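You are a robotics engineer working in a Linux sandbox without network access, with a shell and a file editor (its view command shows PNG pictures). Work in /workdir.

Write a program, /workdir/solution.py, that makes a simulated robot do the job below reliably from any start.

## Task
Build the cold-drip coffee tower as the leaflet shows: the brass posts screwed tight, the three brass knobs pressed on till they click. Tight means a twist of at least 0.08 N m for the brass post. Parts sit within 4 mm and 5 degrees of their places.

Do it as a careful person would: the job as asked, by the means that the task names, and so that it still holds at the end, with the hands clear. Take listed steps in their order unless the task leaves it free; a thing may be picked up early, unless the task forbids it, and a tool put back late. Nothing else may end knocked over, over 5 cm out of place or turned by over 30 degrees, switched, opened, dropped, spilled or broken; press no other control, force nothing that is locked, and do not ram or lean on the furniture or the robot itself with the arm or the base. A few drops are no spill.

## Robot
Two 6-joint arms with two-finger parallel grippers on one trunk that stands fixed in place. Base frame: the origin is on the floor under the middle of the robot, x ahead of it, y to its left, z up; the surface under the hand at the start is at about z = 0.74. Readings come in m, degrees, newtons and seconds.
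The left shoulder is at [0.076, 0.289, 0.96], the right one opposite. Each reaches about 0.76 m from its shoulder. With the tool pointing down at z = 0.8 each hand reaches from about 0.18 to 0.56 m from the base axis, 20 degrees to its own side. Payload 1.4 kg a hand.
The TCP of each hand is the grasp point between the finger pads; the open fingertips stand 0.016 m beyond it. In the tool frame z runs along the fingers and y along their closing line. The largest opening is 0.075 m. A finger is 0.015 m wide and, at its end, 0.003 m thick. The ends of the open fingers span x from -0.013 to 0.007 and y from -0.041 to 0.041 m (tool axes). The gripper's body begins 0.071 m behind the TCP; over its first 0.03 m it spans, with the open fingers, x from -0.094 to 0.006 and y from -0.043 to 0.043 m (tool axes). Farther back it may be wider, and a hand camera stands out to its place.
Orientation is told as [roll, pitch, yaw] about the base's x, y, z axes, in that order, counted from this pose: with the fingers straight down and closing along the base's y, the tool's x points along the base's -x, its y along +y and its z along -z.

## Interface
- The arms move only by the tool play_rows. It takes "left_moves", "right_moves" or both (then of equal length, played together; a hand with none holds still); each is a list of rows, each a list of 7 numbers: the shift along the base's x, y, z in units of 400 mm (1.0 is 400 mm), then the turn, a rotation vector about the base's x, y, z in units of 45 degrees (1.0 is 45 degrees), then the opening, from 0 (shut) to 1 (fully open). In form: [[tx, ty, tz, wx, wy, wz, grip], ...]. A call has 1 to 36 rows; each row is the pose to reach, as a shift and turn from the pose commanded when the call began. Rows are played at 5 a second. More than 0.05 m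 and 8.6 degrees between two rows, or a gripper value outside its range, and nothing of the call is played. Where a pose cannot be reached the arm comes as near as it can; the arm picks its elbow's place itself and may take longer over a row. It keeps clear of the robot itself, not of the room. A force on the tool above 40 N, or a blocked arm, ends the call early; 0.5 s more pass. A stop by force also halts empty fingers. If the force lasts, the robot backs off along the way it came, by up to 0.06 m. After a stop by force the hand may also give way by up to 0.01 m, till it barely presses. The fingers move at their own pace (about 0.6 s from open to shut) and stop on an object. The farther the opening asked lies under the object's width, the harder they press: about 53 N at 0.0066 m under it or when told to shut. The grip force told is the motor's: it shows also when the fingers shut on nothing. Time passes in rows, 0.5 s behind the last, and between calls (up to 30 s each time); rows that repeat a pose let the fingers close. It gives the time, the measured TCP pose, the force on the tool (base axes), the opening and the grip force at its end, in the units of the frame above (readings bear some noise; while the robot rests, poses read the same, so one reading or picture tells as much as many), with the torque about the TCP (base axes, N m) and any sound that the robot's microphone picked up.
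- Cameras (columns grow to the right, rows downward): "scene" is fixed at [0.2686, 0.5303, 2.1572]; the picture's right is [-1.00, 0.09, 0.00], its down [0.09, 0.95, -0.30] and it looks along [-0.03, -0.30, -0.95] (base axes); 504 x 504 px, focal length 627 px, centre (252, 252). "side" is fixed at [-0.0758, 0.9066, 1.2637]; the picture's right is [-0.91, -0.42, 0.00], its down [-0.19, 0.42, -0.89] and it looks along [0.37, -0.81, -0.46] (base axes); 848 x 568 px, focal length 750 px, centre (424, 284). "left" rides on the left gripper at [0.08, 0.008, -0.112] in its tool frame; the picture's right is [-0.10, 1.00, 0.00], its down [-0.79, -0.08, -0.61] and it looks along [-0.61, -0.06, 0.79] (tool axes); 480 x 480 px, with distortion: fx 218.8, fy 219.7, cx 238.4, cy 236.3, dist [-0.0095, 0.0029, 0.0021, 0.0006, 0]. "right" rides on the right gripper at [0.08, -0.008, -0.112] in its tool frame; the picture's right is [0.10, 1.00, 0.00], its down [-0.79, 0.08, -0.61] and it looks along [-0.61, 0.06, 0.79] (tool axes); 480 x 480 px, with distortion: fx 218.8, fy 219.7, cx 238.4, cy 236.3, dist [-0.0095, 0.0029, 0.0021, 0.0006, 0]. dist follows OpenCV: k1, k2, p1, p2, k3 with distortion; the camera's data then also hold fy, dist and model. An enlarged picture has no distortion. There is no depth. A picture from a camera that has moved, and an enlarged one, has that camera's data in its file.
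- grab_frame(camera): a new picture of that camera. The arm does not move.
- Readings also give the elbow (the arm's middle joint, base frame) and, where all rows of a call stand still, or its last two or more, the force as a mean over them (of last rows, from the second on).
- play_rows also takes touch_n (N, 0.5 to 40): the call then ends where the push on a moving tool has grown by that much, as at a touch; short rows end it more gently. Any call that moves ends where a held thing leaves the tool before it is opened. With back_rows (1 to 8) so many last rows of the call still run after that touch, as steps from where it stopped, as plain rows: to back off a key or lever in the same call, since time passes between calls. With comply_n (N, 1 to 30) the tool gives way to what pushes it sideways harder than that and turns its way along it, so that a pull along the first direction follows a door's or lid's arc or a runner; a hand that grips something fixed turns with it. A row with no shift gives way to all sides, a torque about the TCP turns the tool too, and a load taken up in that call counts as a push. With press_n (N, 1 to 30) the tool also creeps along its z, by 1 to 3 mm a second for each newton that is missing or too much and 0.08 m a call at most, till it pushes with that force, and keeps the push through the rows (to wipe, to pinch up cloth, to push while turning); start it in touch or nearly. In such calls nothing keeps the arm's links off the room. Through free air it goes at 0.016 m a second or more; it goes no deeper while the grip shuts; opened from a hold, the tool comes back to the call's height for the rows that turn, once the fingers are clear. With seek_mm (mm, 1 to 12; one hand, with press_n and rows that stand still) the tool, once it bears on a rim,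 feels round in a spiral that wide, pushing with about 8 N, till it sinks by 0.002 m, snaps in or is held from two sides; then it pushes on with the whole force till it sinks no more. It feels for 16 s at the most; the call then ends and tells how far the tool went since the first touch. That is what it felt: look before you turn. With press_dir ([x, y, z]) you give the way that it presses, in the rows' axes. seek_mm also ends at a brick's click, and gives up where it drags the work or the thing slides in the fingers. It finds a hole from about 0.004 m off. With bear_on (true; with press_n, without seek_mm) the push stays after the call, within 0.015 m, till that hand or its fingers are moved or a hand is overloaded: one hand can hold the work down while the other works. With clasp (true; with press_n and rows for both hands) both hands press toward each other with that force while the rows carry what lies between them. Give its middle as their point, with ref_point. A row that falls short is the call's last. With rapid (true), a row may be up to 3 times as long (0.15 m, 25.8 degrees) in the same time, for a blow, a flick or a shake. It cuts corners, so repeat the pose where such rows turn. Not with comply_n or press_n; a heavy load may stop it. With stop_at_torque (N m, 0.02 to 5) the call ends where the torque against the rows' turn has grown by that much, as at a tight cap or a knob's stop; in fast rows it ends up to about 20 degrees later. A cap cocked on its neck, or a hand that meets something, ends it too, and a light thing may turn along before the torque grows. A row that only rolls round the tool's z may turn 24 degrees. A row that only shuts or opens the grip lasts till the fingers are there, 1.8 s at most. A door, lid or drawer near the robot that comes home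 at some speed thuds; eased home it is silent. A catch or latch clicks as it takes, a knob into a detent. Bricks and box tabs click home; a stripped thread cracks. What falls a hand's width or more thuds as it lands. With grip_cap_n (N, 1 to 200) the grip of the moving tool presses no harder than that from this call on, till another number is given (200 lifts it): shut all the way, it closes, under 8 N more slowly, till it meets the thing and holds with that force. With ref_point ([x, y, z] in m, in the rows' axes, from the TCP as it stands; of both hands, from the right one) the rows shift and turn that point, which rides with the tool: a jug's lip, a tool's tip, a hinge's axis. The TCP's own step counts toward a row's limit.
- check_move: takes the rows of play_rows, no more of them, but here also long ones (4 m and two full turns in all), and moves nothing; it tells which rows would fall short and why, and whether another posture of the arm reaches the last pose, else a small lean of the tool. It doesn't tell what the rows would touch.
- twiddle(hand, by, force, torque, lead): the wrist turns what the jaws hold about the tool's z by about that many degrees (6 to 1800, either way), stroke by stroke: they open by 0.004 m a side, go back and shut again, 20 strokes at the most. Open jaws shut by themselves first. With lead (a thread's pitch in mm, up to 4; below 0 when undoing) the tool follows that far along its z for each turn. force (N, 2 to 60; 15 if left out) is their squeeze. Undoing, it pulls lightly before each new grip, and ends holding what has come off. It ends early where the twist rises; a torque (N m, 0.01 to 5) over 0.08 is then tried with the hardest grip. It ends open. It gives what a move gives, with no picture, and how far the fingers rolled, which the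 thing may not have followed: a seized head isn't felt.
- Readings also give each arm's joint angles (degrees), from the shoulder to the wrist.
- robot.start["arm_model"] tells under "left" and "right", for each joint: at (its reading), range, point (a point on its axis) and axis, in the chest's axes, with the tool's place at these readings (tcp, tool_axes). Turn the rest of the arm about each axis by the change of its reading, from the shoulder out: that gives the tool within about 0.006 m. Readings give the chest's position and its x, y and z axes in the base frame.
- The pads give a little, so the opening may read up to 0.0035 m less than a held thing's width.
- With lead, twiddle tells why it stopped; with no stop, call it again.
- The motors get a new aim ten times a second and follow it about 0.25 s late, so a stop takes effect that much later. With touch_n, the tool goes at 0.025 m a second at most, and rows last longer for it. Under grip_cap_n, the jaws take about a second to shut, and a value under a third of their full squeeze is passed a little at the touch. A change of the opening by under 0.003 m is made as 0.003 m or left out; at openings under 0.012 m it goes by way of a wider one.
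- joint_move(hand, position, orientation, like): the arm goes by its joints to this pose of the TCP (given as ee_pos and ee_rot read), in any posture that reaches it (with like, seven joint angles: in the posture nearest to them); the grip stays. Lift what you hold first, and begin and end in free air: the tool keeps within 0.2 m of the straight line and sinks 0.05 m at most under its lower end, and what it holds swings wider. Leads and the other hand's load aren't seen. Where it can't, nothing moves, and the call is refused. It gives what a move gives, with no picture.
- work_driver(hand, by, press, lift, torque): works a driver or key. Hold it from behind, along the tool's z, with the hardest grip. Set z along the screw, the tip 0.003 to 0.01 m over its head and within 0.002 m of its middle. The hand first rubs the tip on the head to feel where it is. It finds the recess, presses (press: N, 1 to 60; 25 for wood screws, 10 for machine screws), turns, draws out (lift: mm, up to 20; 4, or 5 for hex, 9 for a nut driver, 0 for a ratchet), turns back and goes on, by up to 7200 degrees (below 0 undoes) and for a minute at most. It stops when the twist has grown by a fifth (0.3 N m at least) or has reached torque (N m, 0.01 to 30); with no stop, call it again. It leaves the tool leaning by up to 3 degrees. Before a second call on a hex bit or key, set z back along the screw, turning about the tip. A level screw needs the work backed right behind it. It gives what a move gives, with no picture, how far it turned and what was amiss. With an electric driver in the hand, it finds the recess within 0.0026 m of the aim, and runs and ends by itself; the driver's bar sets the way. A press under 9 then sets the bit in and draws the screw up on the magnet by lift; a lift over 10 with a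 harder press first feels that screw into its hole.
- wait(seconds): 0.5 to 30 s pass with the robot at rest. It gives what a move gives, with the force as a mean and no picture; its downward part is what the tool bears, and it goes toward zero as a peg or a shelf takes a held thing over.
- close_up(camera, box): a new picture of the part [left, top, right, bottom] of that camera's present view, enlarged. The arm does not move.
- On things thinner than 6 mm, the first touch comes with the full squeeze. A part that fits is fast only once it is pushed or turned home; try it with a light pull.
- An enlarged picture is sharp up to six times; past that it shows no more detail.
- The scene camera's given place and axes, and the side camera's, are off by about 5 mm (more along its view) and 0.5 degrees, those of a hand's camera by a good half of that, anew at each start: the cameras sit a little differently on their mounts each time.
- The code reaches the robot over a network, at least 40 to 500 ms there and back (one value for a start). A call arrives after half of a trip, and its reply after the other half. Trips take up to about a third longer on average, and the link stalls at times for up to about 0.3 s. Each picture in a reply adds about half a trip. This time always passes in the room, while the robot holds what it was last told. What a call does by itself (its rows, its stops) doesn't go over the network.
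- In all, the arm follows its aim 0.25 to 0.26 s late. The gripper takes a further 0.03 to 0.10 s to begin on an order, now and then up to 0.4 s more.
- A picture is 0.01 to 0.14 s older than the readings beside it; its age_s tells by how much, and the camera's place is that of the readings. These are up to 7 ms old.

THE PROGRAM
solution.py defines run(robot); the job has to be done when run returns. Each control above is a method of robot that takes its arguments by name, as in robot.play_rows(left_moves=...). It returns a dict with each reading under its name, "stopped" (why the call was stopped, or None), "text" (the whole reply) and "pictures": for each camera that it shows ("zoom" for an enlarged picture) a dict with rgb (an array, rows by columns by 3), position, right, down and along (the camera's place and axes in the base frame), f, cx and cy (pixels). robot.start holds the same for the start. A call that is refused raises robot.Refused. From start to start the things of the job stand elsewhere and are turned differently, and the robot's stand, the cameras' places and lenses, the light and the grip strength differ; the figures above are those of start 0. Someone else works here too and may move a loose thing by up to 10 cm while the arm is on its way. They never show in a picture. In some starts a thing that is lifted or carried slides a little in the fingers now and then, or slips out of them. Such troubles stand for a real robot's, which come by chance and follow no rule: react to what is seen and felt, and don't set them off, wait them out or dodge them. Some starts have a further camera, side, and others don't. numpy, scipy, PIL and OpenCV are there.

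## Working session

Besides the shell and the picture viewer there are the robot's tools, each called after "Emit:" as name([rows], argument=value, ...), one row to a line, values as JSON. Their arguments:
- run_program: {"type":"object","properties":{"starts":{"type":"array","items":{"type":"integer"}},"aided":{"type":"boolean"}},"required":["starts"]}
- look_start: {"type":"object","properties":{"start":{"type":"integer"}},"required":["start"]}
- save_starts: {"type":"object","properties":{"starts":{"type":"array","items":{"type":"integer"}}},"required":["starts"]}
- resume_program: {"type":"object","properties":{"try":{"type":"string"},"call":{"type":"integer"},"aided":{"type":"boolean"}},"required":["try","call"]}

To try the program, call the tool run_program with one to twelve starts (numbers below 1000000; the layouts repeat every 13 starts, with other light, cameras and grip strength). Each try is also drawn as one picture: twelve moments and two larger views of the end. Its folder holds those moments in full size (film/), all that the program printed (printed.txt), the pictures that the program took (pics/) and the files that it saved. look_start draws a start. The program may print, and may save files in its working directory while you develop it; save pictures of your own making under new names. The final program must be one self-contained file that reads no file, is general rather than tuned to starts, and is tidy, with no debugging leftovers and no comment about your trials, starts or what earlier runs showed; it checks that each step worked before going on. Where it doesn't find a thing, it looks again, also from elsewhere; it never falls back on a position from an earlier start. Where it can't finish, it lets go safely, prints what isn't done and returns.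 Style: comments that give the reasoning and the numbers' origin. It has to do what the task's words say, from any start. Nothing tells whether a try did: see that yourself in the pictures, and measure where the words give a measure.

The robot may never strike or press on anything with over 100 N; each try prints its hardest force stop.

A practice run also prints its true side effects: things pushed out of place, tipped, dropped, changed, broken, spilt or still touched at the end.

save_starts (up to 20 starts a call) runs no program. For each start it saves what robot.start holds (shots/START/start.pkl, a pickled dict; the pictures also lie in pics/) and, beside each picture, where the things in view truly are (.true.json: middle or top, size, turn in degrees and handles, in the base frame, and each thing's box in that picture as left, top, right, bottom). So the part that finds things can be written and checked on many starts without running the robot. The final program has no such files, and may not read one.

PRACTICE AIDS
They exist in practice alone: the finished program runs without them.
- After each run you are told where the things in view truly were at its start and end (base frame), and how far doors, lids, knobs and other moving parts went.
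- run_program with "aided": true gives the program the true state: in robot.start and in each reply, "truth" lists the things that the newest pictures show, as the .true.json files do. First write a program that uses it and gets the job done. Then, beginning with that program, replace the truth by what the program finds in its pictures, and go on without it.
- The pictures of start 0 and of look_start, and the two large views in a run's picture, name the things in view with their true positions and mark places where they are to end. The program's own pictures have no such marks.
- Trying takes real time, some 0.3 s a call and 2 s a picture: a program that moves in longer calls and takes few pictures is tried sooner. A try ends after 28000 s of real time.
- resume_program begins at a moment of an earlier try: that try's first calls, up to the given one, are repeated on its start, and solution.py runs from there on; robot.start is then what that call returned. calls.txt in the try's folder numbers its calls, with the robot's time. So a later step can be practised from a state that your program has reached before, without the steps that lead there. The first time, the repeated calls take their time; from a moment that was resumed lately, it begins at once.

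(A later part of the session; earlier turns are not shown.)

```bash
cd /workdir; grep "^\[" runs/039_start155/log.txt | sed -n '/PICK screen/,$p' | grep "screen\|SETB\|STOP\|BLOCK" | sed -E 's/([0-9]{2,})\.[0-9]*/\1/g; s/ +/ /g; s/SETBACK //' | cut -c1-105 | head -40; for s in 152 158; do echo == $s; grep -B5 "do not get round" runs/039_start$s/log.txt | cut -c1-130; done
```

```text
[720 1266] PICK screen right cost 0.19 tilt 22 [ 576 -457 740 ] lean 0 
[723 1278] locate screen 0.65 [ 2.6 4.14 -1.59 -0.11 0.01 0. ]
[734 1290] held screen 0.71 [-0.74 -0.21 0.3 -0.58 -0.05 0. ] w 11
[735 1294] !! STOPPED stopped in row 6 (right hand): the held thing left the tool; the commanded pose is 
[736 1295] !! Lost('the right hand has lost what it held')
[815 1384] found screen [ 599 -144 751] lean 132 yaw 180 [(0.7, True)]
[815 1384] PICK screen right cost 4.51 tilt 45 [ 606 -144 758] lean 132 to lean 50
[818 1424] locate screen 0.27 [ 21 -7.01 -26 -133 -0.02 -120]
[818 1424] !! Lost('the screen is not where it was')
[896 1511] found screen [599 286 751] lean 132 yaw -174 [(0.5, True)]
[896 1511] PICK screen left cost 1.83 tilt 40 [606 286 758] lean 132 to lean 50
[899 1549] locate screen 0.25 [ 15 -10 -18 132 -0.29 119]
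[899 1549] !! Lost('the screen is not where it was')
[982 1640] found screen [623 166 751] lean 132 yaw 168 [(0.43, True)]
[982 1640] !! Lost('no grasp of the screen suits both its places')
[1058 1752] found screen [ 609 -157 751] lean 132 yaw -179 [(0.69, True)]
[1058 1752] PICK screen right cost 5.46 tilt 45 [ 617 -157 758] lean 132 to lean 50
[1061 1790] locate screen 0.23 [ 18 -17 -20 132 -0.27 119]
[1061 1790] !! Lost('the screen is not where it was')
[1139 1877] found screen [626 22 751] lean 132 yaw -174 [(0.46, True)]
[1139 1877] !! Lost('no grasp of the screen suits both its places')
[1212 1985] found screen [626 65 751] lean 132 yaw -171 [(0.46, True)]
[1212 1985] !! Lost('no grasp of the screen suits both its places')
[1285 2093] found screen [626 68 751] lean 132 yaw -171 [(0.45, True)]
[1285 2093] !! Lost('no grasp of the screen suits both its places')
[1361 2198] found screen [625 153 751] lean 132 yaw 163 [(0.39, True)]
[1361 2198] !! Lost('no grasp of the screen suits both its places')
[1437 2309] found screen [ 598 -122 751] lean 132 yaw 180 [(0.56, True)]
[1437 2309] BLOCKING 9.552327975696475 [('knob', array([597, -97 ]))]
[1466 2388] PICK screen right cost 3.71 tilt 50 [ 605 -122 758] lean 132 to lean 50
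[1472 2416] locate screen 0.21 [ 18 5.34 -25 132 -0.44 119]
[1472 2416] !! Lost('the screen is not where it was')
[1553 2507] found screen [609 169 751] lean 132 yaw 167 [(0.44, True)]
[1553 2507] PICK screen left cost 2.51 tilt 40 [617 167 758] lean 132 to lean 50
[1557 2548] locate screen 0.24 [ 4.89 -19 -11 3.77 1.19 2.41]
[1557 2548] !! Lost('the screen is not where it was')
[1632 2635] found screen [616 139 751] lean 132 yaw -164 [(0.44, True)]
[1632 2635] PICK screen left cost 3.42 tilt 40 [624 141 758] lean 132 to lean 50
[1636 2676] locate screen 0.2 [ -2.91 -19 3.55 2.76 3.14 1.76]
[1636 2676] !! Lost('the screen is not where it was')
== 152
[239 426]   tower 0.78 [ 0.1  -0.07 -2.04 -0.08  0.09  0.03]
[241 430]   gripped F [ 0.3 -0.7  1.6] M [-0.14  0.11  0.02] w 14.3 g 29
[242 434]   stroke 960 lag [ 0.19  1.76 -0.81  1.03  0.12  0.21] F [-8.3 -7.3  2.4] M [-0.02 -0.03  0.1 ] w 14.3 g 29
[246 440]   tower 0.78 [ 0.05  0.01 -1.94 -0.09  0.09 -0.09]
[253 448]   settle 7.113250852910083
[253 448] !! SETBACK Trouble('the fingers do not get round the brass post')
== 158
[178 286] travel right [  94.83 -496.86  990.  ] gap 30.0 slack 8.39238845595946
[179 294] travel left [485.21  -9.21 904.56] gap 30.0 slack 3.5148251496268053
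[183 305]   tower 0.82 [ 4.   -0.96  0.5   0.15  0.07  0.45]
[190 311]   tower 0.83 [-3.43  2.31 -1.86  0.15  0.13 -0.18]
[197 318]   settle 22.497530233694416
[197 318] !! SETBACK Trouble('the fingers do not get round the brass post')
```

```bash
cd /workdir; ls; ls src dev | head -150; wc -l src/*.py
```

```text
dev
final.py
mk.sh
pics
rect_side.py
runs
shots
solution.py
src
src_016
src_017
src_024
src_026
src_029
src_030
src_031
src_032
src_039
src_old
start0
dev:
an1.py
an10.py
an11.py
an12.py
an13.py
an14.py
an15.py
an16.py
an17.py
an18.py
an19.py
an2.py
an20.py
an21.py
an22.py
an23.py
an24.py
an3.py
an30.py
an31.py
an32.py
an33.py
an34.py
an35.py
an36.py
an37.py
an38.py
an39.py
an4.py
an40.py
an41.py
an42.py
an43.py
an44.py
an45.py
an46.py
an47.py
an48.py
an49.py
an5.py
an50.py
an51.py
an52.py
an53.py
an6.py
an60.py
an61.py
an62.py
an63.py
an64.py
an65.py
an66.py
an67.py
an68.py
an69.py
an7.py
an70.py
an71.py
an72.py
an73.py
an74.py
an75.py
an76.py
an77.py
an78.py
an79.py
an8.py
an80.py
an81.py
an82.py
an83.py
an84.py
an85.py
an86.py
an87.py
an88.py
an89.py
an9.py
ba.pkl
common.py
drops.py
ed.py
exp1.py
exp2.py
exp3.py
exp4.py
exp5.py
exp6.py
exp7.py
exp8.py
final.py
hook.py
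jl.py
kin0.py
lg.sh
lib.py
lp.sh
m_41.py
m_chk.py
m_dip.py
m_drop.py
m_fric.py
m_one.py
m_post.py
m_rep.py
m_self.py
m_short.py
main.py
mont.py
names.py
plan_all.py
poses1.pkl
resume.txt
shapefit.py
shots.py
stat.py
vis0.py

src:
a_geom.py
b_shapes.py
c_vision.py
c_vsurvey.py
d_arm.py
e_room.py
f_job.py
   126 src/a_geom.py
   242 src/b_shapes.py
   193 src/c_vision.py
   171 src/c_vsurvey.py
   291 src/d_arm.py
   149 src/e_room.py
  1074 src/f_job.py
  2246 total
```

```bash
cd /workdir; cat src/c_vsurvey.py
```

```text
# -------------------------------------------------------------------- search

PATCH, STEP = 0.16, 2 * MM  # the table is searched patch by patch, in such steps
PATCHES = np.array([(x, y, TABLE) for x in 0.22 + PATCH * np.arange(4) for y in PATCH * np.arange(-3.5, 4)])


def tints(rgb, reference=(0, 0, 0)):
    """Brightness, red over green and green over blue, as logarithms."""
    r, g, b = np.moveaxis(np.log(rgb + np.float32(10)), -1, 0)
    # On overexposed wood the red is cut off; it is 0.19 over the green as a rule.
    r = np.where((rgb[..., 0] > 248) & (g - b > 0.12), np.maximum(r, g + 0.19), r)
    return np.stack([g, r - g, g - b], -1) - np.float32(reference)


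def likeness(tint, colour):
    middle, spread = np.float32(colour)
    return np.exp(-0.5 * (((tint - middle) / spread) ** 2).sum(-1))


def tints_at(view, points, reference=(0, 0, 0)):
    return tints(view.colours(view.pixels(apply(inv(view.pose), points))[None])[0], reference)


def table_tint(views, x=0.4, y=0.0):
    """The usual tint of wood round this spot of the table."""
    grid = np.mgrid[x - 0.15:x + 0.15:0.01, y - 0.35:y + 0.35:0.01, TABLE:1].reshape(3, -1).T
    samples = np.vstack([tints_at(view, grid)[view.uncovered(apply(inv(view.pose), grid))] for view in views])
    wood = samples[(samples[:, 1] > 0.05) & (samples[:, 2] > 0.08)]
    return np.median(wood, axis=0) if len(wood) else np.zeros(3)


def surroundings(kind, T):
    """Points of the table round a part."""
    x, y, _ = (T @ kind.centre)[:3, 3]
    return circle(kind.extent(T) + 15 * MM, TABLE if kind.tumbled(T) else T[2, 3], 16)[0] + (x, y, 0)


def leeway_of(kind, reach, height=2 * MM, lean=0.25 * DEG, turn=3 * DEG, T=np.eye(4)):
    """How far a part may be from T, where it is expected; a turn counts only if it shows."""
    spreads = [reach, reach, height, lean, lean, turn if kind.period or abs(T[2, 2]) < 0.9 else 1e-4]
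    return block_diag(T[:3, :3].T, T[:3, :3].T) * spreads


def hints(view, kind, T, match, bare):
    """Likely places (vote, pose) of a kind in the patch round T.  Each edge and
    colour probe maps the patch into the picture by a homography."""
    count = int(PATCH / STEP) + 5
    world = inv(view.pose)
    lens = np.r_[np.c_[np.diag(view.focal), view.centre], [UP]]
    corner = -STEP * (count // 2) * np.array([1, 1, 0])

    def seen(image, point):
        H = lens @ np.c_[STEP * world[:3, :2], apply(world, corner + point)]
        return cv2.warpPerspective(image, H, (count, count), flags=cv2.INTER_LINEAR | cv2.WARP_INVERSE_MAP)

    colour, around = (np.mean([seen(image, p) for p in probes], axis=0)
                      for image, probes in ((match, apply(T, kind.probes)), (bare, surroundings(kind, T))))
    votes = colour * np.minimum(around / 0.3, 1)
    if votes.max() < 0.03:
        return []
    shape, eye = kind.shape, apply(inv(T), view.pose[:3, 3])
    points, tangents, weights = shape.edges(eye)
    # Of a plate only the round middle counts here: its turn is not known yet.
    keep = ~hidden(points, eye, shape.solids, -0.3 * MM) & (np.hypot(*points.T[:2]) < 36 * MM)
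    keep = np.flatnonzero(keep)[::1 + keep.sum() // 70]
    u, ahead = (view.pixels(apply(world @ T, (points + step * tangents)[keep])) for step in (0, 1e-4))
    strengths = view.strengths(max(2, round(1.5 * MM * view.focal[0] / norm(view.pose[:3, 3] - T[:3, 3]))))
    edge = sum(w * seen(strengths[k], p) for p, w, k in
               zip(apply(T, points[keep]), weights[keep], sectors((ahead - u)[:, ::-1] * (-1, 1))))
    votes = (votes * edge / weights[keep].sum()).astype(np.float32)
    rows, columns = np.nonzero((votes == cv2.dilate(votes, np.ones((13, 13)))) & (votes > 0.03))
    return [(votes[r, c], pose(corner + STEP * np.array([c, r, 0])) @ T) for r, c in zip(rows, columns)]


def examine(view, kind, T, table):
    """Fit a kind at a hint: (merit, true pose)."""
    turns = np.arange(0, kind.period + DEG, 6 * DEG)
    propped = kind.post and kind.tumbled(T)
    leeway = leeway_of(kind, 4 * MM, *(8 * MM, 8 * DEG) * int(propped), turn=5 * DEG, T=T)
    starts = [inv(view.pose) @ T @ upright(yaw=turn) for turn in turns]
    rough = max((view.refine(kind.shape, S, leeway, spans=(3,)) for S in starts), key=lambda fit: fit.score)
    fit = view.refine(kind.shape, rough.T, leeway)
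    found = view.pose @ fit.T
    own, round_it = (tints_at(view, probes, table) for probes in (apply(found, kind.probes), surroundings(kind, T)))
    usual = 0.25 if kind.colour is LEATHER else 0.55  # half of the carafe's collar is seen through glass
    colour, around = likeness(own, kind.colour).mean() / usual, likeness(round_it, BARE).mean() / 0.3
    rest = pose(rotation=T[:3, :3])
    found = found if propped else levelled(found @ inv(rest), T[2, 3]) @ rest
    return fit.score * min(colour, 1) * min(around, 1), found


def near(kind, A, B):
    """Whether two poses are much the same.  Of a fallen post, mixed-up ends shift the middle by its pin's length."""
    gap, alike = apart(A @ kind.centre, B @ kind.centre), A[:3, 2] @ B[:3, 2]
    return gap < 0.035 and abs(alike) > 0.8 if kind.post and kind.tumbled(A) else gap < 0.015 and alike > 0.9


def vacant(view, kind, T, taken):
    """Whether a part at T would be clear of those `taken` (kind, pose), on the table and in the picture."""
    share, gap = (0.6, 0) if kind.tumbled(T) else (0.7, 0.012)  # a part that rolls comes to rest against another
    for other, at in taken:
        least = share * (kind.radius + other.radius) + gap
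        if kind.post and other is kind and kind.tumbled(T) == kind.tumbled(at):
            least = 0.07 if kind.tumbled(T) else 0.035  # any nearer, it is the same post seen at another height
        if apart(T @ kind.centre, at @ other.centre) < least:
            return False
    cover = [(other.bulk, inv(view.pose) @ at) for other, at in taken]
    probes = apply(inv(view.pose) @ T, kind.look(T).probes)
    if kind.post and kind.tumbled(T):
        # A fallen post would match any spot if seen end on, the platform's edge, and another post behind it.
        end_on = abs(unit(T[:3, 3] - view.pose[:3, 3]) @ T[:3, 2]) > 0.92
        likes = [thing for thing, (other, _) in zip(cover, taken) if other is kind]
        if end_on or (T @ kind.centre)[0, 3] < PLATFORM[0] + 0.015 or view.uncovered(2 * probes, likes).mean() < 0.4:
            return False
    return view.uncovered(probes, cover).mean() > 0.4


def choose(finds, wanted, taken, least):
    """The best finds that do not contradict each other, as (kind, pose).  Plates
    go first at like merit: their long outline is seldom matched by chance."""
    found = []
    for merit, T, kind, view in sorted(finds, key=lambda find: -find[0] * (1 + 0.4 * find[2].plate)):
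        lacking = wanted[kind] - sum(other is kind for other, _ in found)
        if merit > least and lacking and vacant(view, kind, T, taken + found):
            found.append((kind, T))
    return found


def detect(sights, wanted, taken, stands, fallen=(), middle=()):
    """Try the wanted kinds {kind: how many} in one camera's sights (enlarged picture, its
    patches), those `fallen` also in all other poses.  Gives finds: (merit, pose, kind, picture)."""
    table, finds = table_tint([view for view, _ in sights], *middle), []
    places = {(kind, down): [] for down in (False, True) for kind in wanted if kind in fallen or not down}
    for view, patches in sights:
        tint = tints(view.rgb, table)
        bare = likeness(tint, BARE)
        for (kind, down), found in places.items():
            look = kind.side if down else kind
            match = likeness(tint, look.colour)
            if down and kind.post:  # areas of its colour that are twice its width do not count
                size = int(0.03 * view.focal[0] / norm(view.pose[:3, 3] - patches.mean(0))) | 1
                match = cv2.morphologyEx(match, cv2.MORPH_TOPHAT, np.ones((size, size)))
            for patch, rest in product(patches, kind.tumbles(YAWS) if down else [pose((kind.floor - TABLE) * UP)]):
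                found += [(vote, T, view) for vote, T in hints(view, look, pose(patch) @ rest, match, bare)
                          if stands[cell(apply(T, kind.hull))].max() < TABLE + 0.06]  # the leaflets show parts, too
        view.known_strengths.clear()  # they take much memory
    for (kind, down), found in places.items():
        sure, best = taken + choose(finds, wanted, taken, 0.58), []
        for _, T, view in sorted(found, key=lambda place: -place[0])[:600 if down else 80]:
            if len(best) == (16 if down else 2 + 3 * wanted[kind]):
                break
            if sum(near(kind, T, other) for other, _ in best) < 3 and vacant(view, kind, T, sure):
                best.append((T, view))
        finds += [(*examine(view, kind.look(T), T, table), kind, view) for T, view in best]
    return finds


def weigh(cameras, wanted, taken, stands, fallen, vain):
    """All cameras' finds.  A place gains by what other cameras saw there, and loses by
    each `vain` visit to it.  The hands, which see more nearly, count more than the scene camera."""
    lists = [[(merit * (1 if view.cover else 0.8), T, kind, view)
              for merit, T, kind, view in detect(sights, wanted, taken, stands, fallen)]
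             for sights in cameras if sights]

    def there(kind, T, entries):
        return [entry for entry in entries if entry[2] is kind and near(kind, entry[1], T)]
    return [((merit + 0.4 * sum(max([t[0] for t in there(kind, T, others)], default=0)
                                for others in lists if others is not own)) * 0.6 ** len(there(kind, T, vain)),
             T, kind, view) for own in lists for merit, T, kind, view in own]
```

```bash
cd /workdir; sed -n 1,560p src/f_job.py
```

```text
# ------------------------------------------------------------------- the job

class Handling:
    """How a kind is held and where it goes.  In mm: its width between the pads, the
    fingertips' heights over its underside, the height of its seat over the table, how
    far above that it first meets the tower, and where it rests till it is driven
    home.  In N: the grip and its weight."""

    def __init__(self, width, tips, seat, entry, rest, grip, weight):
        self.width, self.seat, self.entry, self.rest = MM * np.array([width, seat, entry, rest])
        self.tips, self.grip, self.weight = MM * np.array(tips), grip, weight
        self.release = self.width + 9 * MM


# In the leaflet's order.  Glass and thin plastic get a gentle grip, metal and wood the full one.
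HANDLING = {KIT[name]: Handling(*figures) for name, figures in {
    "brass post": (15, (52, 66), 18, 11, 4, 200, 1.4),
    "carafe": (58, (33,), 18, 5, 0, 28, 0.7),
    "dark shelf": (22, (2,), 108, 22, 0, 200, 0.4),
    "cup": (56, (30,), 100, 18, 0, 28, 0.5),
    "screen": (13, (7, 12), 136, 12, 0, 200, 0.2),
    "black post": (15, (36, 50), 118, 12, 0, 200, 0.5),
    "pale shelf": (27, (2,), 190, 18, 0, 200, 0.4),
    "knob": (18, (4.5, 8), 200, 8, 3, 200, 0.3),
    "tank": (58, (52,), 182, 16, 0, 28, 0.5),
    "lid": (18, (16,), 253, 7, 0, 200, 0.2)}.items()}
# A part that has tumbled is this wide (mm) at these heights on its axis, where it may be taken.
# From this lean (degrees) it falls upright by itself, with a good margin.
RIGHTING = {KIT[name]: (width * MM, MM * np.array(heights), lean * DEG) for name, (width, heights, lean) in {
    "brass post": (15, (12, 29, 46, 63, 80), 0), "black post": (15, (11, 28, 45, 62), 0), "knob": (18, (12.5,), 15),
    "carafe": (58, (32,), 12), "cup": (56, (33,), 12), "tank": (58, (48,), 6),
    "screen": (47, (1,), 50), "lid": (58, (9,), 48)}.items()}
BASE, BRASS_POST, KNOB = KIT["base"], KIT["brass post"], KIT["knob"]
INSETS = ("carafe", "cup", "screen", "tank", "lid")
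PAD = MM * np.array([-2, 0, 8])  # where the pads hold a part's axis, in tool axes
PIN = 6 * MM  # the thickness of a post's pin
# At full reach only a narrow band of tilts is left before the camera would meet the table.
TILTS, WIDE_TILTS = DEG * np.r_[-30:46:7.5, 48:61:2], DEG * np.arange(-60, 76, 5)
SKEWS = DEG * np.arange(-20, 21, 10)  # what the open fingers have room for
# Aims (outward, aside) for one go after the other.  A part that lands short slides outward and in.
SEARCH = MM * np.array([(-0.6, 0), (-0.6, 0), (-2.2, 0), (1, 0), (-1, 1.3), (-1, -1.3), (-3.5, 0), (2.5, 0),
                        (1, 1.3), (1, -1.3), (-2.5, 1.3), (-2.5, -1.3)])


class Part:
    def __init__(self, kind, T):
        self.kind, self.T = kind, T
        self.home = T  # where it was found
        self.fast = kind not in (BRASS_POST, KNOB)  # these must be screwed or pressed home
        self.screwed = 0.0  # angle that it was turned by on its stud
        self.missed = False  # whether the last look for it in the tower failed
        self.studied = False  # whether it was seen from two sides

    def lean(self):
        """The lean at which it would rest on the bare table."""
        return self.kind.tumbled(self.T) * (90 * DEG if self.kind.post else lean_of(self.T))

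    def width(self):
        return RIGHTING[self.kind][0] if self.lean() else HANDLING[self.kind].width

    def grasps(self):
        """(cost, family of grasps) for all ways to take it as it rests; a low, steep grasp is best."""
        kind, T = self.kind, self.T
        if not self.lean():
            return [(slant(tilt) + 0.4 * k, family) for tilt, (k, tip) in product(TILTS, enumerate(HANDLING[kind].tips))
                    for family in grasps(kind, tilt, tip)]
        # The fingers close level and across its axis, or nearly.
        ways = YAWS if T[2, 2] < -0.9 else np.arctan2(T[1, 2], T[0, 2]) + np.r_[SKEWS, SKEWS + np.pi]
        # A steep post is taken as high up as a standing one, or its top would meet the gripper's body.
        heights = HANDLING[kind].tips + 8 * MM if kind.post and T[2, 2] > 0.5 else RIGHTING[kind][1]
        found = []
        for (x, y, z), lever in zip(apply(T, np.outer(heights, UP)), heights - heights.mean()):
            # The tips keep 2.5 mm from the table, also once the part is laid flat.
            floor = max(apply(T, kind.hull)[:, 2].min(), z - self.width() / 2) + 2.5 * MM
            found += [(slant(tilt) + (lever / 0.035) ** 2,
                       inv(T) @ tool_pose((x, y, max(z, floor + overhang(tilt))), half, tilt) @ pose(-PAD))
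                      for tilt in WIDE_TILTS for half in np.split(ways, 2)]
        return found


class Hold:
    """A part in a hand: its width there, the lean at which it rested, and its
    pose in tool axes, as it was taken and as it was last seen."""

    def __init__(self, arm, part, H):
        self.arm, self.part, self.width, self.taken, self.H = arm, part, part.width(), H, H
        self.lean, self.shape = part.lean(), part.kind.look(part.T).shape

    def empty(self):
        return self.arm.width < (PIN / 2 if self.part.kind.post else self.width - 6 * MM)

    def hang(self):
        """Take it that a post has slid till the pads closed on its pin, the top fifth of it."""
        tips = apply(inv(self.taken), finger_points(0))[:, 2].min()
        self.H = self.taken = self.taken @ pose((tips - 0.8 * self.part.kind.height - 2 * MM) * UP)
        self.width = PIN

    def rise(self, T=np.eye(4)):
        return rise_of(self.part.kind, inv(self.H), T)

    def leeway(self):
        """The pads fix it across their faces; it may sink and swing between them."""
        to_part = inv(self.taken)
        across = unit(np.cross(to_part[:3, 1], UP))
        R, pad = np.c_[across, np.cross(UP, across), UP], apply(to_part, PAD)
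        spreads = [1 * MM, 0.4 * MM, 3 * MM, 0.8 * DEG, 2 * DEG, 1.5 * DEG if self.part.kind.plate else 1e-4]
        return np.block([[R, np.cross(pad, R.T).T], [0 * R, R]]) * spreads

    def slips(self):
        """Poses that it may have slid into: up to 27 mm down, swung by up to 14 or drooping by up to 10 degrees."""
        steps = [(0, 0, sink, 0, swing, 0) for sink in (0, -3, -6, -9) for swing in (-7, -3.5, 0, 3.5, 7)]
        steps += [(0, 0, 0, droop, swing, 0) for droop in (-12, -6, 6, 12) for swing in (-3.5, 0, 3.5)]
        return self.taken @ nudge(np.array(steps) @ self.leeway().T)


def outline(kind, T, margin=0.0):
    """Points round a part."""
    return apply(T, np.vstack([circle(kind.radius + margin, z, 16)[0] for z in (-margin, kind.height + margin)]))


def opening_for(width):
    return min(width + 15 * MM, FULL - 2 * MM)


def slant(tilt):
    """The cost of a tilt; a slight one gives the camera the best view."""
    return (tilt / (45 * DEG) - 0.3) ** 2


def overhang(tilt):
    """How far the fingertips reach below the pads' middle."""
    return -apply(tool_pose((0, 0, 0), 0.0, tilt), finger_points(0) - PAD)[:, 2].min()


def grasps(kind, tilt, tip):
    """Tool poses in an upright part's axes, in families whose members are alike by its symmetry."""
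    up = (tip + overhang(tilt)) * UP
    if not kind.plate:
        return [tool_pose(up, YAWS, tilt) @ pose(-PAD)]
    # One finger goes into the shelf's hole, the other onto the middle of a side (45 mm out).
    sides = DEG * np.array([60, 180, 300])
    web = (45 * MM - HANDLING[kind].width / 2) * heading(sides) + up
    return [tool_pose(web, sides + way, tilt) @ pose(-PAD) for way in (90 * DEG, -90 * DEG)]


def squared(grasp, T):
    """A round part's pose in tool axes once the pads, closing at `grasp`, have centred and squared it.
    Its axes are spun so that x points down as it rests at T, or else away from the hand."""
    H, height = inv(grasp), apply(grasp, PAD)[2]
    axis = unit(H[:3, 2] * (1, 0, 1))
    x = np.cross((0, 1, 0), axis)
    x *= np.copysign(1, x @ (UP - 9 * (T @ grasp)[2, :3]))
    return pose(apply(H, height * UP) * (1, 0, 1) - height * axis, np.c_[x, np.cross(axis, x), axis])


def rise_of(kind, grasp, T=np.eye(4)):
    """How far the hand must go up for its fingertips to pass over a part that rests as at T."""
    return max(apply(T, kind.hull)[:, 2].max() - apply(T @ grasp, finger_points(0))[:, 2].min(), 0.01) + 0.015


def rests(kind, spots, lean=0.0):
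    """Poses for a part at each of these spots, turned all ways."""
    return spots[..., None, :, :] @ upright(yaw=CORNER_TURNS if kind.plate else YAWS) @ kind.resting(lean)


class Job:
    def __init__(self, robot):
        self.robot = robot
        self.arms = [Arm(robot, "left"), Arm(robot, "right")]
        self.base = None  # the tower's pose
        self.built = [(BASE, np.zeros(3))]  # kinds and their places in the tower
        self.loose = []
        self.stands = np.full(CELLS, TABLE)
        self.rack = []  # where posts stood
        self.shift = np.zeros(3)  # of the robot in the scene camera's reckoning, which all poses share
        self.area = None  # bounds of what is surely table
        self.vain = []  # where a part was looked for in vain
        self.fallen = set()  # kinds of which one went astray, and may have tumbled
        self.held = None
        self.pending = None  # the part that was let go at its place but is not finished
        self.surveys = 0
        self.last = None  # the arm that worked last

    # What stands where

    def tower(self):
        return [] if self.base is None else [(kind, self.base @ pose(at)) for kind, at in self.built]

    def things(self, without=None):
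        return self.tower() + [(part.kind, part.T) for part in self.loose if part is not without]

    def room(self, arm, without=None):
        ground = self.stands.astype(np.float32)

        def column(a, b, radius, top):
            patch = np.zeros(CELLS, np.float32)
            ends = (tuple(int(k) for k in cell(np.asarray(p) + self.shift)[::-1]) for p in (a, b))
            np.maximum(ground, cv2.line(patch, *ends, top, round(2 * radius / CELL)), out=ground)
        # The robot's platform and mast, the shoulder, and the parked other arm.
        (x, right), (_, left) = (cell(self.shift + PLATFORM * (1, side, 0)) for side in (-1, 1))
        ground[:x, right:left] = PLATFORM[2]
        other = self.arms[arm is self.arms[0]]
        column((0, 0, 0), (0, 0, 0), 0.04, 2.0)
        column(arm.shoulder, arm.shoulder, 0.06, 1.0)
        column(other.shoulder, self.parking(other)[:3, 3], 0.06, 2.0)
        for spot in self.rack:
            column(spot - self.shift, spot - self.shift, 0.034, TABLE + RACK_TOP)
            column(spot - self.shift, spot - self.shift, 0.007, TABLE + RACK_TOP + 0.01)  # its peg
        return Room(ground, self.things(without))

    def tower_shape(self, without=INSETS):
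        """As far as it is built; as a rule without the parts that sit in it with play."""
        shape = Shape()
        for kind, at in self.built:
            if kind.name not in without:
                shape.add(kind.shape, at)
        return shape

    def tower_kind(self):
        """The tower as one thing to search for; its top plate gives the colour."""
        if len(self.built) == 1:
            return BASE
        top, at = [(kind, at) for kind, at in self.built if kind.plate][-1]
        kind = Kind("base", self.tower_shape(()), 82, 29, top.colour, [(38, (at[2] + top.probes[0, 2]) / MM)])
        kind.period = 2 * np.pi
        return kind

    def lacking(self):
        """How many of each kind are not in the tower yet."""
        counts = {kind: kind.count - sum(other is kind for other, _ in self.built) for kind in KIT.values()}
        return {kind: count for kind, count in counts.items() if count}

    def due(self):
        """The kind that the leaflet asks for next, if any."""
        return next((kind for kind in HANDLING if kind in self.lacking()), None)

    def places(self, kind):
        """A kind's free places in the tower.  The far corner comes first, so that
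        the hand need not reach over a done one."""
        places = (CORNERS if kind.count > 1 else np.zeros((1, 3))) + HANDLING[kind].seat * UP
        places = [at for at in places if all(other is not kind or norm(at - used) > MM for other, used in self.built)]
        return sorted(places, key=lambda at: -apply(self.base, at)[0])

    # Getting about

    def parking(self, arm):
        """Out to the side, clear of the other arm and of the scene camera's view."""
        side = np.sign(arm.shoulder[1]) * 80 * DEG
        return tool_pose(arm.shoulder + 0.2 * heading(side) + 0.99 * UP, side, 0.0)

    def parked(self, arm):
        return norm(arm.tool()[:3, 3] - self.parking(arm)[:3, 3]) < 0.05

    def park(self, arm):
        if not self.parked(arm):
            self.travel(arm, self.parking(arm), alone=False)

    def travel(self, arm, goal, opening=None, alone=True):
        """Go to a pose over and round what stands in the way."""
        if alone:
            self.park(self.arms[arm is self.arms[0]])
        q, slack = arm.solve(goal)
        part = self.held.part if self.held and self.held.arm is arm else None
        load = NO_LOAD if part is None else outline(part.kind, self.held.H)
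        way, gap = self.room(arm, part).route(arm, q, max(arm.width, opening or 0), load)
        LOG('travel', arm.side, goal[:3, 3] * 1e3, 'gap', gap * 1e3, 'slack', slack / DEG)
        if slack < -DEG or gap < 0:
            raise Trouble(f"the {arm.side} hand has no clear way to {goal[:3, 3].round(2)}")
        path = [arm.q]
        for q in way:
            # Each leg starts and ends gently, as the soft joints would cut a fast corner.
            distance = norm(arm.tool(q)[:3, 3] - arm.tool(path[-1])[:3, 3])
            length = max(distance / 0.03, abs(q - path[-1]).max() / (6 * DEG))  # in rows
            if length > 0.01:
                share = (1 - np.cos(np.linspace(0, np.pi, 4 + int(1.2 * length))[1:])) / 2
                path += list(path[-1] + np.outer(share, q - path[-1]))
        if len(path) > 1 and not arm.trace(path[1:], opening):
            if arm.hitch != "out of reach" or norm(offset(arm.tool(), goal)[:3]) > 0.012:
                arm.barred.append(q)
                raise Trouble(f"the {arm.side} arm did not get there: {arm.hitch}")
        elif arm.astray():
            LOG('!! ASTRAY', (arm.command - arm.q) / DEG)
            arm.jump(arm.command)

    def visit(self, arm, tools):
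        """Go with an open hand to the first of these poses that is easy and well clear."""
        q, slack = arm.solve(tools)
        good = (slack > 5 * DEG) & (self.room(arm).clearance(arm, q, FULL) > 0.025) & (tools[:, 2, 3] > 0.87)
        if good.any():
            self.travel(arm, tools[good.argmax()], FULL)
        return good.any()

    # Looking round

    def scene_sights(self):
        """Enlarged pictures of the table, each with the patches to search in it."""
        for arm in self.arms:
            self.park(arm)
        lens, sights = View(self.robot.start["pictures"]["scene"]), []
< truncated lines 302-323 >
...for patch in patches])
            sights += [(arm.look(patch + box((-100, 100), (-100, 100), (0, 90), (2, 2, 2))), patch[None])
                       for patch in patches[shares > 0.4]]
            patches = patches[shares < 0.9]
        self.park(arm)
        return sights

    def survey(self, hands=True, tower=False):
        """Find all loose parts anew, and the tower if asked.  Gives the cameras' sights."""
        cameras = [self.scene_sights(), *map(self.hand_sights, self.arms * hands)]
        DUMP(self, f'cams{self.surveys}', [[(v.rgb, v.focal, v.centre, v.pose, p) for v, p in c] for c in cameras])
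        self.surveys += hands
        wanted, self.loose = self.lacking(), []
        if self.pending:
            wanted[self.pending.kind] -= 1
            self.loose.append(self.pending)
        wanted, taken = ({self.tower_kind(): 1, **wanted}, []) if tower else (wanted, self.things())
        finds = weigh(cameras, wanted, taken, self.stands, self.fallen, self.vain)
        for kind, T in choose(finds, wanted, taken, 0.22):
            LOG('found', kind.name, (T @ kind.centre)[:3, 3] * 1e3, 'lean %.0f yaw %.0f' % (lean_of(T) / DEG, np.arctan2(T[1, 2], T[0, 2]) / DEG * kind.tumbled(T)), [(round(t[0], 2), bool(t[3].cover)) for t in finds if t[1] is T])
            if kind.name != "base":
                self.loose.append(Part(kind, T))
            else:  # its corners look alike; each keeps its number
                yaw = 0 if self.base is None else yaw_of(self.base)
                self.base = upright(T[:3, 3], yaw + wrap(yaw_of(T) - yaw, BASE.period))
        return cameras

    def calibrate(self, arm):
        """Learn the arm's errors from pictures of the base, taken in postures that differ widely."""
        sightings, fingers, arm.errors = [], None, 0 * arm.errors
        for yaw, tilt, distance in ((0, 15, 0.27), (-50, 5, 0.24), (50, 5, 0.24), (25, 32, 0.22), (-25, 32, 0.3),
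                                    (0, 0, 0.2), (-65, 20, 0.22), (65, 20, 0.22), (0, 45, 0.24)):
            # The base shows 23 degrees above the picture's middle, clear of the fingers.
            more, back = (grid.ravel() for grid in np.mgrid[0:31:10, 0:0.17:0.02])
            camera = tool_pose(self.base[:3, 3], arm.bearing(self.base[:3, 3]) + yaw * DEG, (tilt + more) * DEG)
            camera = camera @ pose(rotation=arm.mount[:3, :3]) @ pose(np.outer(distance + back, (0, 0.39, -0.92)))
            if not self.visit(arm, camera @ inv(arm.mount)):
                continue
            if fingers is None:
                view, shape = arm.look(apply(arm.tool(), [(0, -0.06, 0.02), (0, 0.06, -0.03)])), finger_shape(arm.width)
                view.cover, shape.solids = [], []
                fingers = view.find(shape, inv(arm.mount), 8 * MM, np.diag(np.repeat([3 * MM, 0.2 * DEG], 3)))
            doubt = 1.0 if len(sightings) < 3 else 0.3
            view = arm.look(outline(BASE, self.base, 0.04 * doubt))
            fit = view.find(BASE.shape, inv(view.pose) @ self.base, 0.05 * doubt,
                            doubt * np.diag(np.repeat([0.015, 3 * DEG], 3)), self.cover(view.pose), count=5)
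            if fit.score > 0.55:
                sightings.append((arm.q + arm.play, fit, self.base))
                arm.calibrate(sightings, fingers)
        if len(sightings) < 4:
            arm.errors = 0 * arm.errors
            self.vain.append((0, self.base, BASE))
            raise TowerLost(f"the {arm.side} hand's camera does not find the base")
        LOG('calibrated', arm.side, arm.errors[:3] * 1e3, arm.errors[3:9] / DEG, arm.errors[9:15] * U6, arm.errors[15:])
        q = np.array([sighting[0] for sighting in sightings])
        return (arm.tool(q) - arm.chain(q)[0])[:, :3, 3].mean(0)

    def get_ready(self):
        """Calibrate both arms on the base, then find the parts."""
        self.base = None
        for hands in (False, True):
            if self.base is None:
                self.survey(hands, tower=True)
        if self.base is None:
            raise TowerLost("the base is not to be seen")
        # The readings are right on average, so their mean error is the scene camera's.
        self.shift = np.mean([self.calibrate(arm) for arm in self.arms], axis=0) * (1, 1, 0)
        cameras = self.survey()
        again = choose(detect(cameras[0], {BASE: 1}, [], self.stands), {BASE: 1}, [], 0.45)
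        if any(apart(T, self.base) > 6 * MM for _, T in again):
            raise TowerLost("the base was moved during the calibration")
        self.stands = stand_heights(cameras, [T[:3, 3] for _, T in self.things()])
        self.rack = [part.T[:3, 3] for part in self.loose if part.kind.post]
        self.area = ConvexHull([T[:2, 3] for _, T in self.things()]).equations

    def cover(self, camera, without=None, frame=False):
        """What may hide things from a camera, in its axes; the tower's frame only if asked."""
        things = [(kind.bulk, T) for k, (kind, T) in enumerate(self.things(without))
                  if (frame or k >= len(self.built) or kind.name in INSETS) and apart(T, camera) < 0.4]
        return [(shape, inv(camera) @ T) for shape, T in [*things, (DECK, pose(self.shift))]]

    def share(self, arm, part, tool):
        """How much of a part the hand's camera sees from a pose."""
        camera = tool @ arm.mount
        return arm.lens.uncovered(apply(inv(camera) @ part.T, part.kind.hull), self.cover(camera, part, True)).mean()

    def vantages(self, arm, part, least):
        """Poses that show more than the share `least` of a part, the easiest first."""
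        centre = (part.T @ part.kind.centre)[:3, 3]
        tools = np.vstack([tool_pose(centre, YAWS[::2], tilt) @ pose(-back * UP)
                           for tilt in WIDE_TILTS[6:-5:3] for back in (0.07, 0.13)])
        cost = self.room(arm).ease(arm, tools, 0.0, opening_for(part.width()), 0.0)
        return (tools[k] for k in np.argsort(cost) if cost[k] < 3 and self.share(arm, part, tools[k]) > least)

    def check_found(self, part, score):
        if score < 0.35:
            self.vain.append((score, part.T, part.kind))
            self.pending = None
            raise Lost(f"the {part.kind.name} is not where it was")

    def study(self, part):
        """Fit a fallen post from two sides, as one picture tells its height and lean but poorly."""
        kind, centre = part.kind, (part.T @ part.kind.centre)[:3, 3]
        if part.studied or not (kind.post and part.lean()):
            return
        arm = min(self.arms, key=lambda arm: norm(arm.shoulder - centre))
        tools = np.reshape(list(self.vantages(arm, part, 0.5)), (-1, 4, 4))
        self.check_found(part, len(tools))
        rays = unit((tools @ arm.mount)[:, :3, 3] - centre)
        crossing = np.minimum(abs(cross(rays[:, None], rays) @ part.T[:3, 2]), 0.7)  # 45 degrees are enough
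        views = []
        for k in divmod(crossing.argmax(), len(tools)):
            self.travel(arm, tools[k], opening_for(part.width()))
            views.append(arm.look(centre + 0.11 * np.vstack([BALL, -BALL])))
        table = table_tint(views, *centre[:2])

        def fit_at(T):
            merits, leeway = [], leeway_of(kind, 0.015, 0.01, 8 * DEG, 8 * DEG, T)
            for view in views:
                fit = view.find(kind.shape, inv(view.pose) @ T, 0.025, leeway, self.cover(view.pose, part, True), 2)
                T, leeway = view.pose @ fit.T, fit.widened(1.2 * MM, 0.5 * DEG)  # the arm's errors differ by posture
                colour = likeness(tints_at(view, apply(T, kind.probes), table), kind.look(T).colour).mean() / 0.25
                merits.append(fit.score * min(colour, 1))
            return min(merits) * any(vacant(view, kind, T, self.things(part)) for view in views), T
        sights = [(view, np.array([[*centre[:2], TABLE]])) for view in views]
        starts = [find[1] for find in detect(sights, {kind: 1}, self.things(part), self.stands, {kind}, centre[:2])]
        thick = pose(0.4 * kind.height * UP)  # the middle of its thick part
        for _ in range(2):
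            score, T = max(map(fit_at, [part.T, *starts]), key=lambda fit: fit[0])
            starts = [T, T @ thick @ pose(rotation=rot((np.pi, 0, 0))) @ inv(thick)]  # and then end for end
        [SNAP(view, [(kind.shape, inv(view.pose) @ T, self.cover(view.pose, part, True))], f'study {score:.2f}') for view in views]
        LOG('STUDY', kind.name, round(score, 2), (T @ kind.centre)[:3, 3] * 1e3, 'lean %.0f yaw %.0f' % (lean_of(T) / DEG, np.arctan2(T[1, 2], T[0, 2]) / DEG), 'crossing %.2f' % crossing.max())
        self.check_found(part, score)
        part.T, part.studied = T, True

    def locate(self, arm, part):
        """A loose part's pose as the hand's camera sees it now."""
        kind, doubted = part.kind, part.kind in self.fallen and part is not self.pending
        reach = 0.03 if doubted else 0.015
        view = arm.look(outline(kind, part.T, reach))
        cover = self.cover(view.pose, part, frame=True)

        def fit_at(T):
            if kind.tumbled(T):  # it may lean on something
                leeway = leeway_of(kind, reach, 4 * MM, 3 * DEG, 7 * DEG, T)
            else:  # a post may stand on the rack or on the table
                leeway = leeway_of(kind, reach, 3 * MM + (kind.floor - TABLE) / 3, 0.25 * DEG + lean_of(T) / 4, T=T)
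            return view.find(kind.look(T).shape, inv(view.pose) @ T, reach, leeway, cover, count=4)
        fit = fit_at(part.T)
        if part.lean() and not part.studied:  # from afar its ends are easily mixed up
            spot = pose((*(part.T @ kind.centre)[:2, 3], TABLE))
            yaws = np.arctan2(part.T[1, 2], part.T[0, 2]) + np.array([0, np.pi])
            others = [fit_at(spot @ T) for T in [np.eye(4), *kind.tumbles(yaws)]]
            fit = max([fit, *others], key=lambda other: other.score + 0.02 * (other is fit))
        T = view.pose @ fit.T
        SNAP(view, [(kind.look(T).shape, fit.T, cover)], f'locate {kind.name} {fit.score:.2f}')
        LOG('locate', kind.name, round(fit.score, 2), offset(part.T, T) * U6)
        self.check_found(part, fit.score)
        return levelled(T) if lean_of(T) < 4 * DEG else T

    def sight_tower(self, arm, at, close=None):
        """The tower's pose as the hand's camera sees it round the place `at`.  A wide
        picture tells the distance; a `close` one, if given, sharpens the rest."""
        view = arm.look(apply(self.base, np.vstack([circle(0.08, at[2] + dz, 12)[0] for dz in (-0.02, 0.02)])))
        shape, cover = self.tower_shape(), self.cover(view.pose)

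        def fit_at(yaw, reach):
            return view.find(shape, inv(view.pose) @ self.base @ upright(yaw=yaw), reach,
                             leeway_of(BASE, reach / 2, lean=0.4 * DEG), cover)
        fit, usual = fit_at(0.0, 10 * MM), 0.7 - 0.012 * len(self.built)  # the taller, the more edges are faint
        if fit.score < usual:  # the base is loose, and may have turned or slid
            again = max((fit_at(yaw, 0.03) for yaw in DEG * np.arange(-15, 16, 5)), key=lambda other: other.score)
            LOG('  again', round(fit.score, 2), round(again.score, 2), offset(fit.T, again.T) * U6)
            fit = again if again.score > fit.score + 0.04 else fit
        tower = view.pose @ fit.T
        SNAP(view, [(shape, fit.T, cover)], f'tower {fit.score:.2f}')
        LOG(f'  tower {fit.score:.2f} {offset(self.base @ pose(at), tower @ pose(at)) * U6}')
        if fit.score < usual - 0.17:
            raise TowerLost("the tower is not where it was")
        if close:
            fit = close.refine(shape, inv(close.pose) @ tower, 2 * fit.leeway, self.cover(close.pose), (1, 0.6, 0.4))
            LOG(f'   close {fit.score:.2f} {offset(tower @ pose(at), close.pose @ fit.T @ pose(at))[:3] * 1e3}')
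            tower = close.pose @ fit.T
        self.base = levelled(tower @ pose(at[2] * UP), TABLE)
        return tower

    def sight_held(self, *points):
        """Fit the held part anew in a picture that also takes in `points`."""
        hold, kind = self.held, self.held.part.kind
        arm = hold.arm
        if hold.empty():
            raise Lost(f"the {kind.name} has slipped from the fingers")
        if arm.width < hold.width - 6 * MM:
            LOG('!! HANGS')
            hold.hang()
        view = arm.look(np.vstack([outline(kind, arm.tool() @ hold.H, 6 * MM), *points]))
        taken, leeway = inv(arm.mount) @ hold.taken, hold.leeway()
        cover = [(DECK, inv(view.pose) @ pose(self.shift))]
        fit = view.find(hold.shape, taken, 6 * MM, leeway, cover)
        if fit.score < 0.45 or norm(inv(leeway) @ offset(taken, fit.T)) > 3:  # it has slid a little
            again = view.find(hold.shape, taken, 20 * MM, 4 * leeway, cover, count=6)
            if again.score > max(fit.score - 0.02, 0.45):
                fit, hold.taken = again, arm.mount @ again.T
        if fit.score < 0.6:  # or far; a chance match among so many may win by up to 0.1
            again = max((view.refine(hold.shape, inv(arm.mount) @ H, 2 * leeway, cover) for H in hold.slips()),
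                        key=lambda other: other.score)
            if again.score > fit.score + 0.14:
                LOG('!! SLID', round(fit.score, 2), round(again.score, 2), offset(fit.T, again.T) * U6)
                fit, hold.taken = again, arm.mount @ again.T
        hold.H, hold.part.T = arm.mount @ fit.T, view.pose @ fit.T
        SNAP(view, [(hold.shape, fit.T, cover)], f'held {fit.score:.2f}')
        LOG('  held', kind.name, round(fit.score, 2), offset(hold.taken, hold.H) * U6, 'w %.1f' % (arm.width * 1e3))
        return view

    def sight_seated(self, view, kind, seat, cover):
        """Fit a part near its seat; pins and holes leave it little play."""
        play = 1.5 * MM if kind.name in INSETS else 0.7 * MM
        return view.find(kind.shape, inv(view.pose) @ seat, 8 * MM, leeway_of(kind, play, 3 * MM, 1.5 * DEG), cover)

    # Planning

    def approach(self, kind, grasp):
        """How far above its seat a part is brought in; the carafe comes down between the posts."""
        return 0.13 if kind.name == "carafe" else max(HANDLING[kind].entry + 0.02, rise_of(kind, grasp))

    def options(self, part):
        """All ways to take a part: (cost, arm, family of grasps, its easiest)."""
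        kind, T, found = part.kind, part.T, []
        support = max(apply(T, kind.hull)[:, 2].min(), TABLE) + 3 * MM  # heights are known to about so much
        for arm in self.arms:
            room = self.room(arm, part)
            for extra, family in part.grasps():
                cost = room.ease(arm, T @ family, rise_of(kind, family[0], T), opening_for(part.width()), support)
                cost += (family[:, 2, 1] / 0.2) ** 2  # for a skew
                found.append((cost.min() + extra, arm, family, family[cost.argmin()]))
        return found

    def plan(self, part, later=None, spots=None):
```

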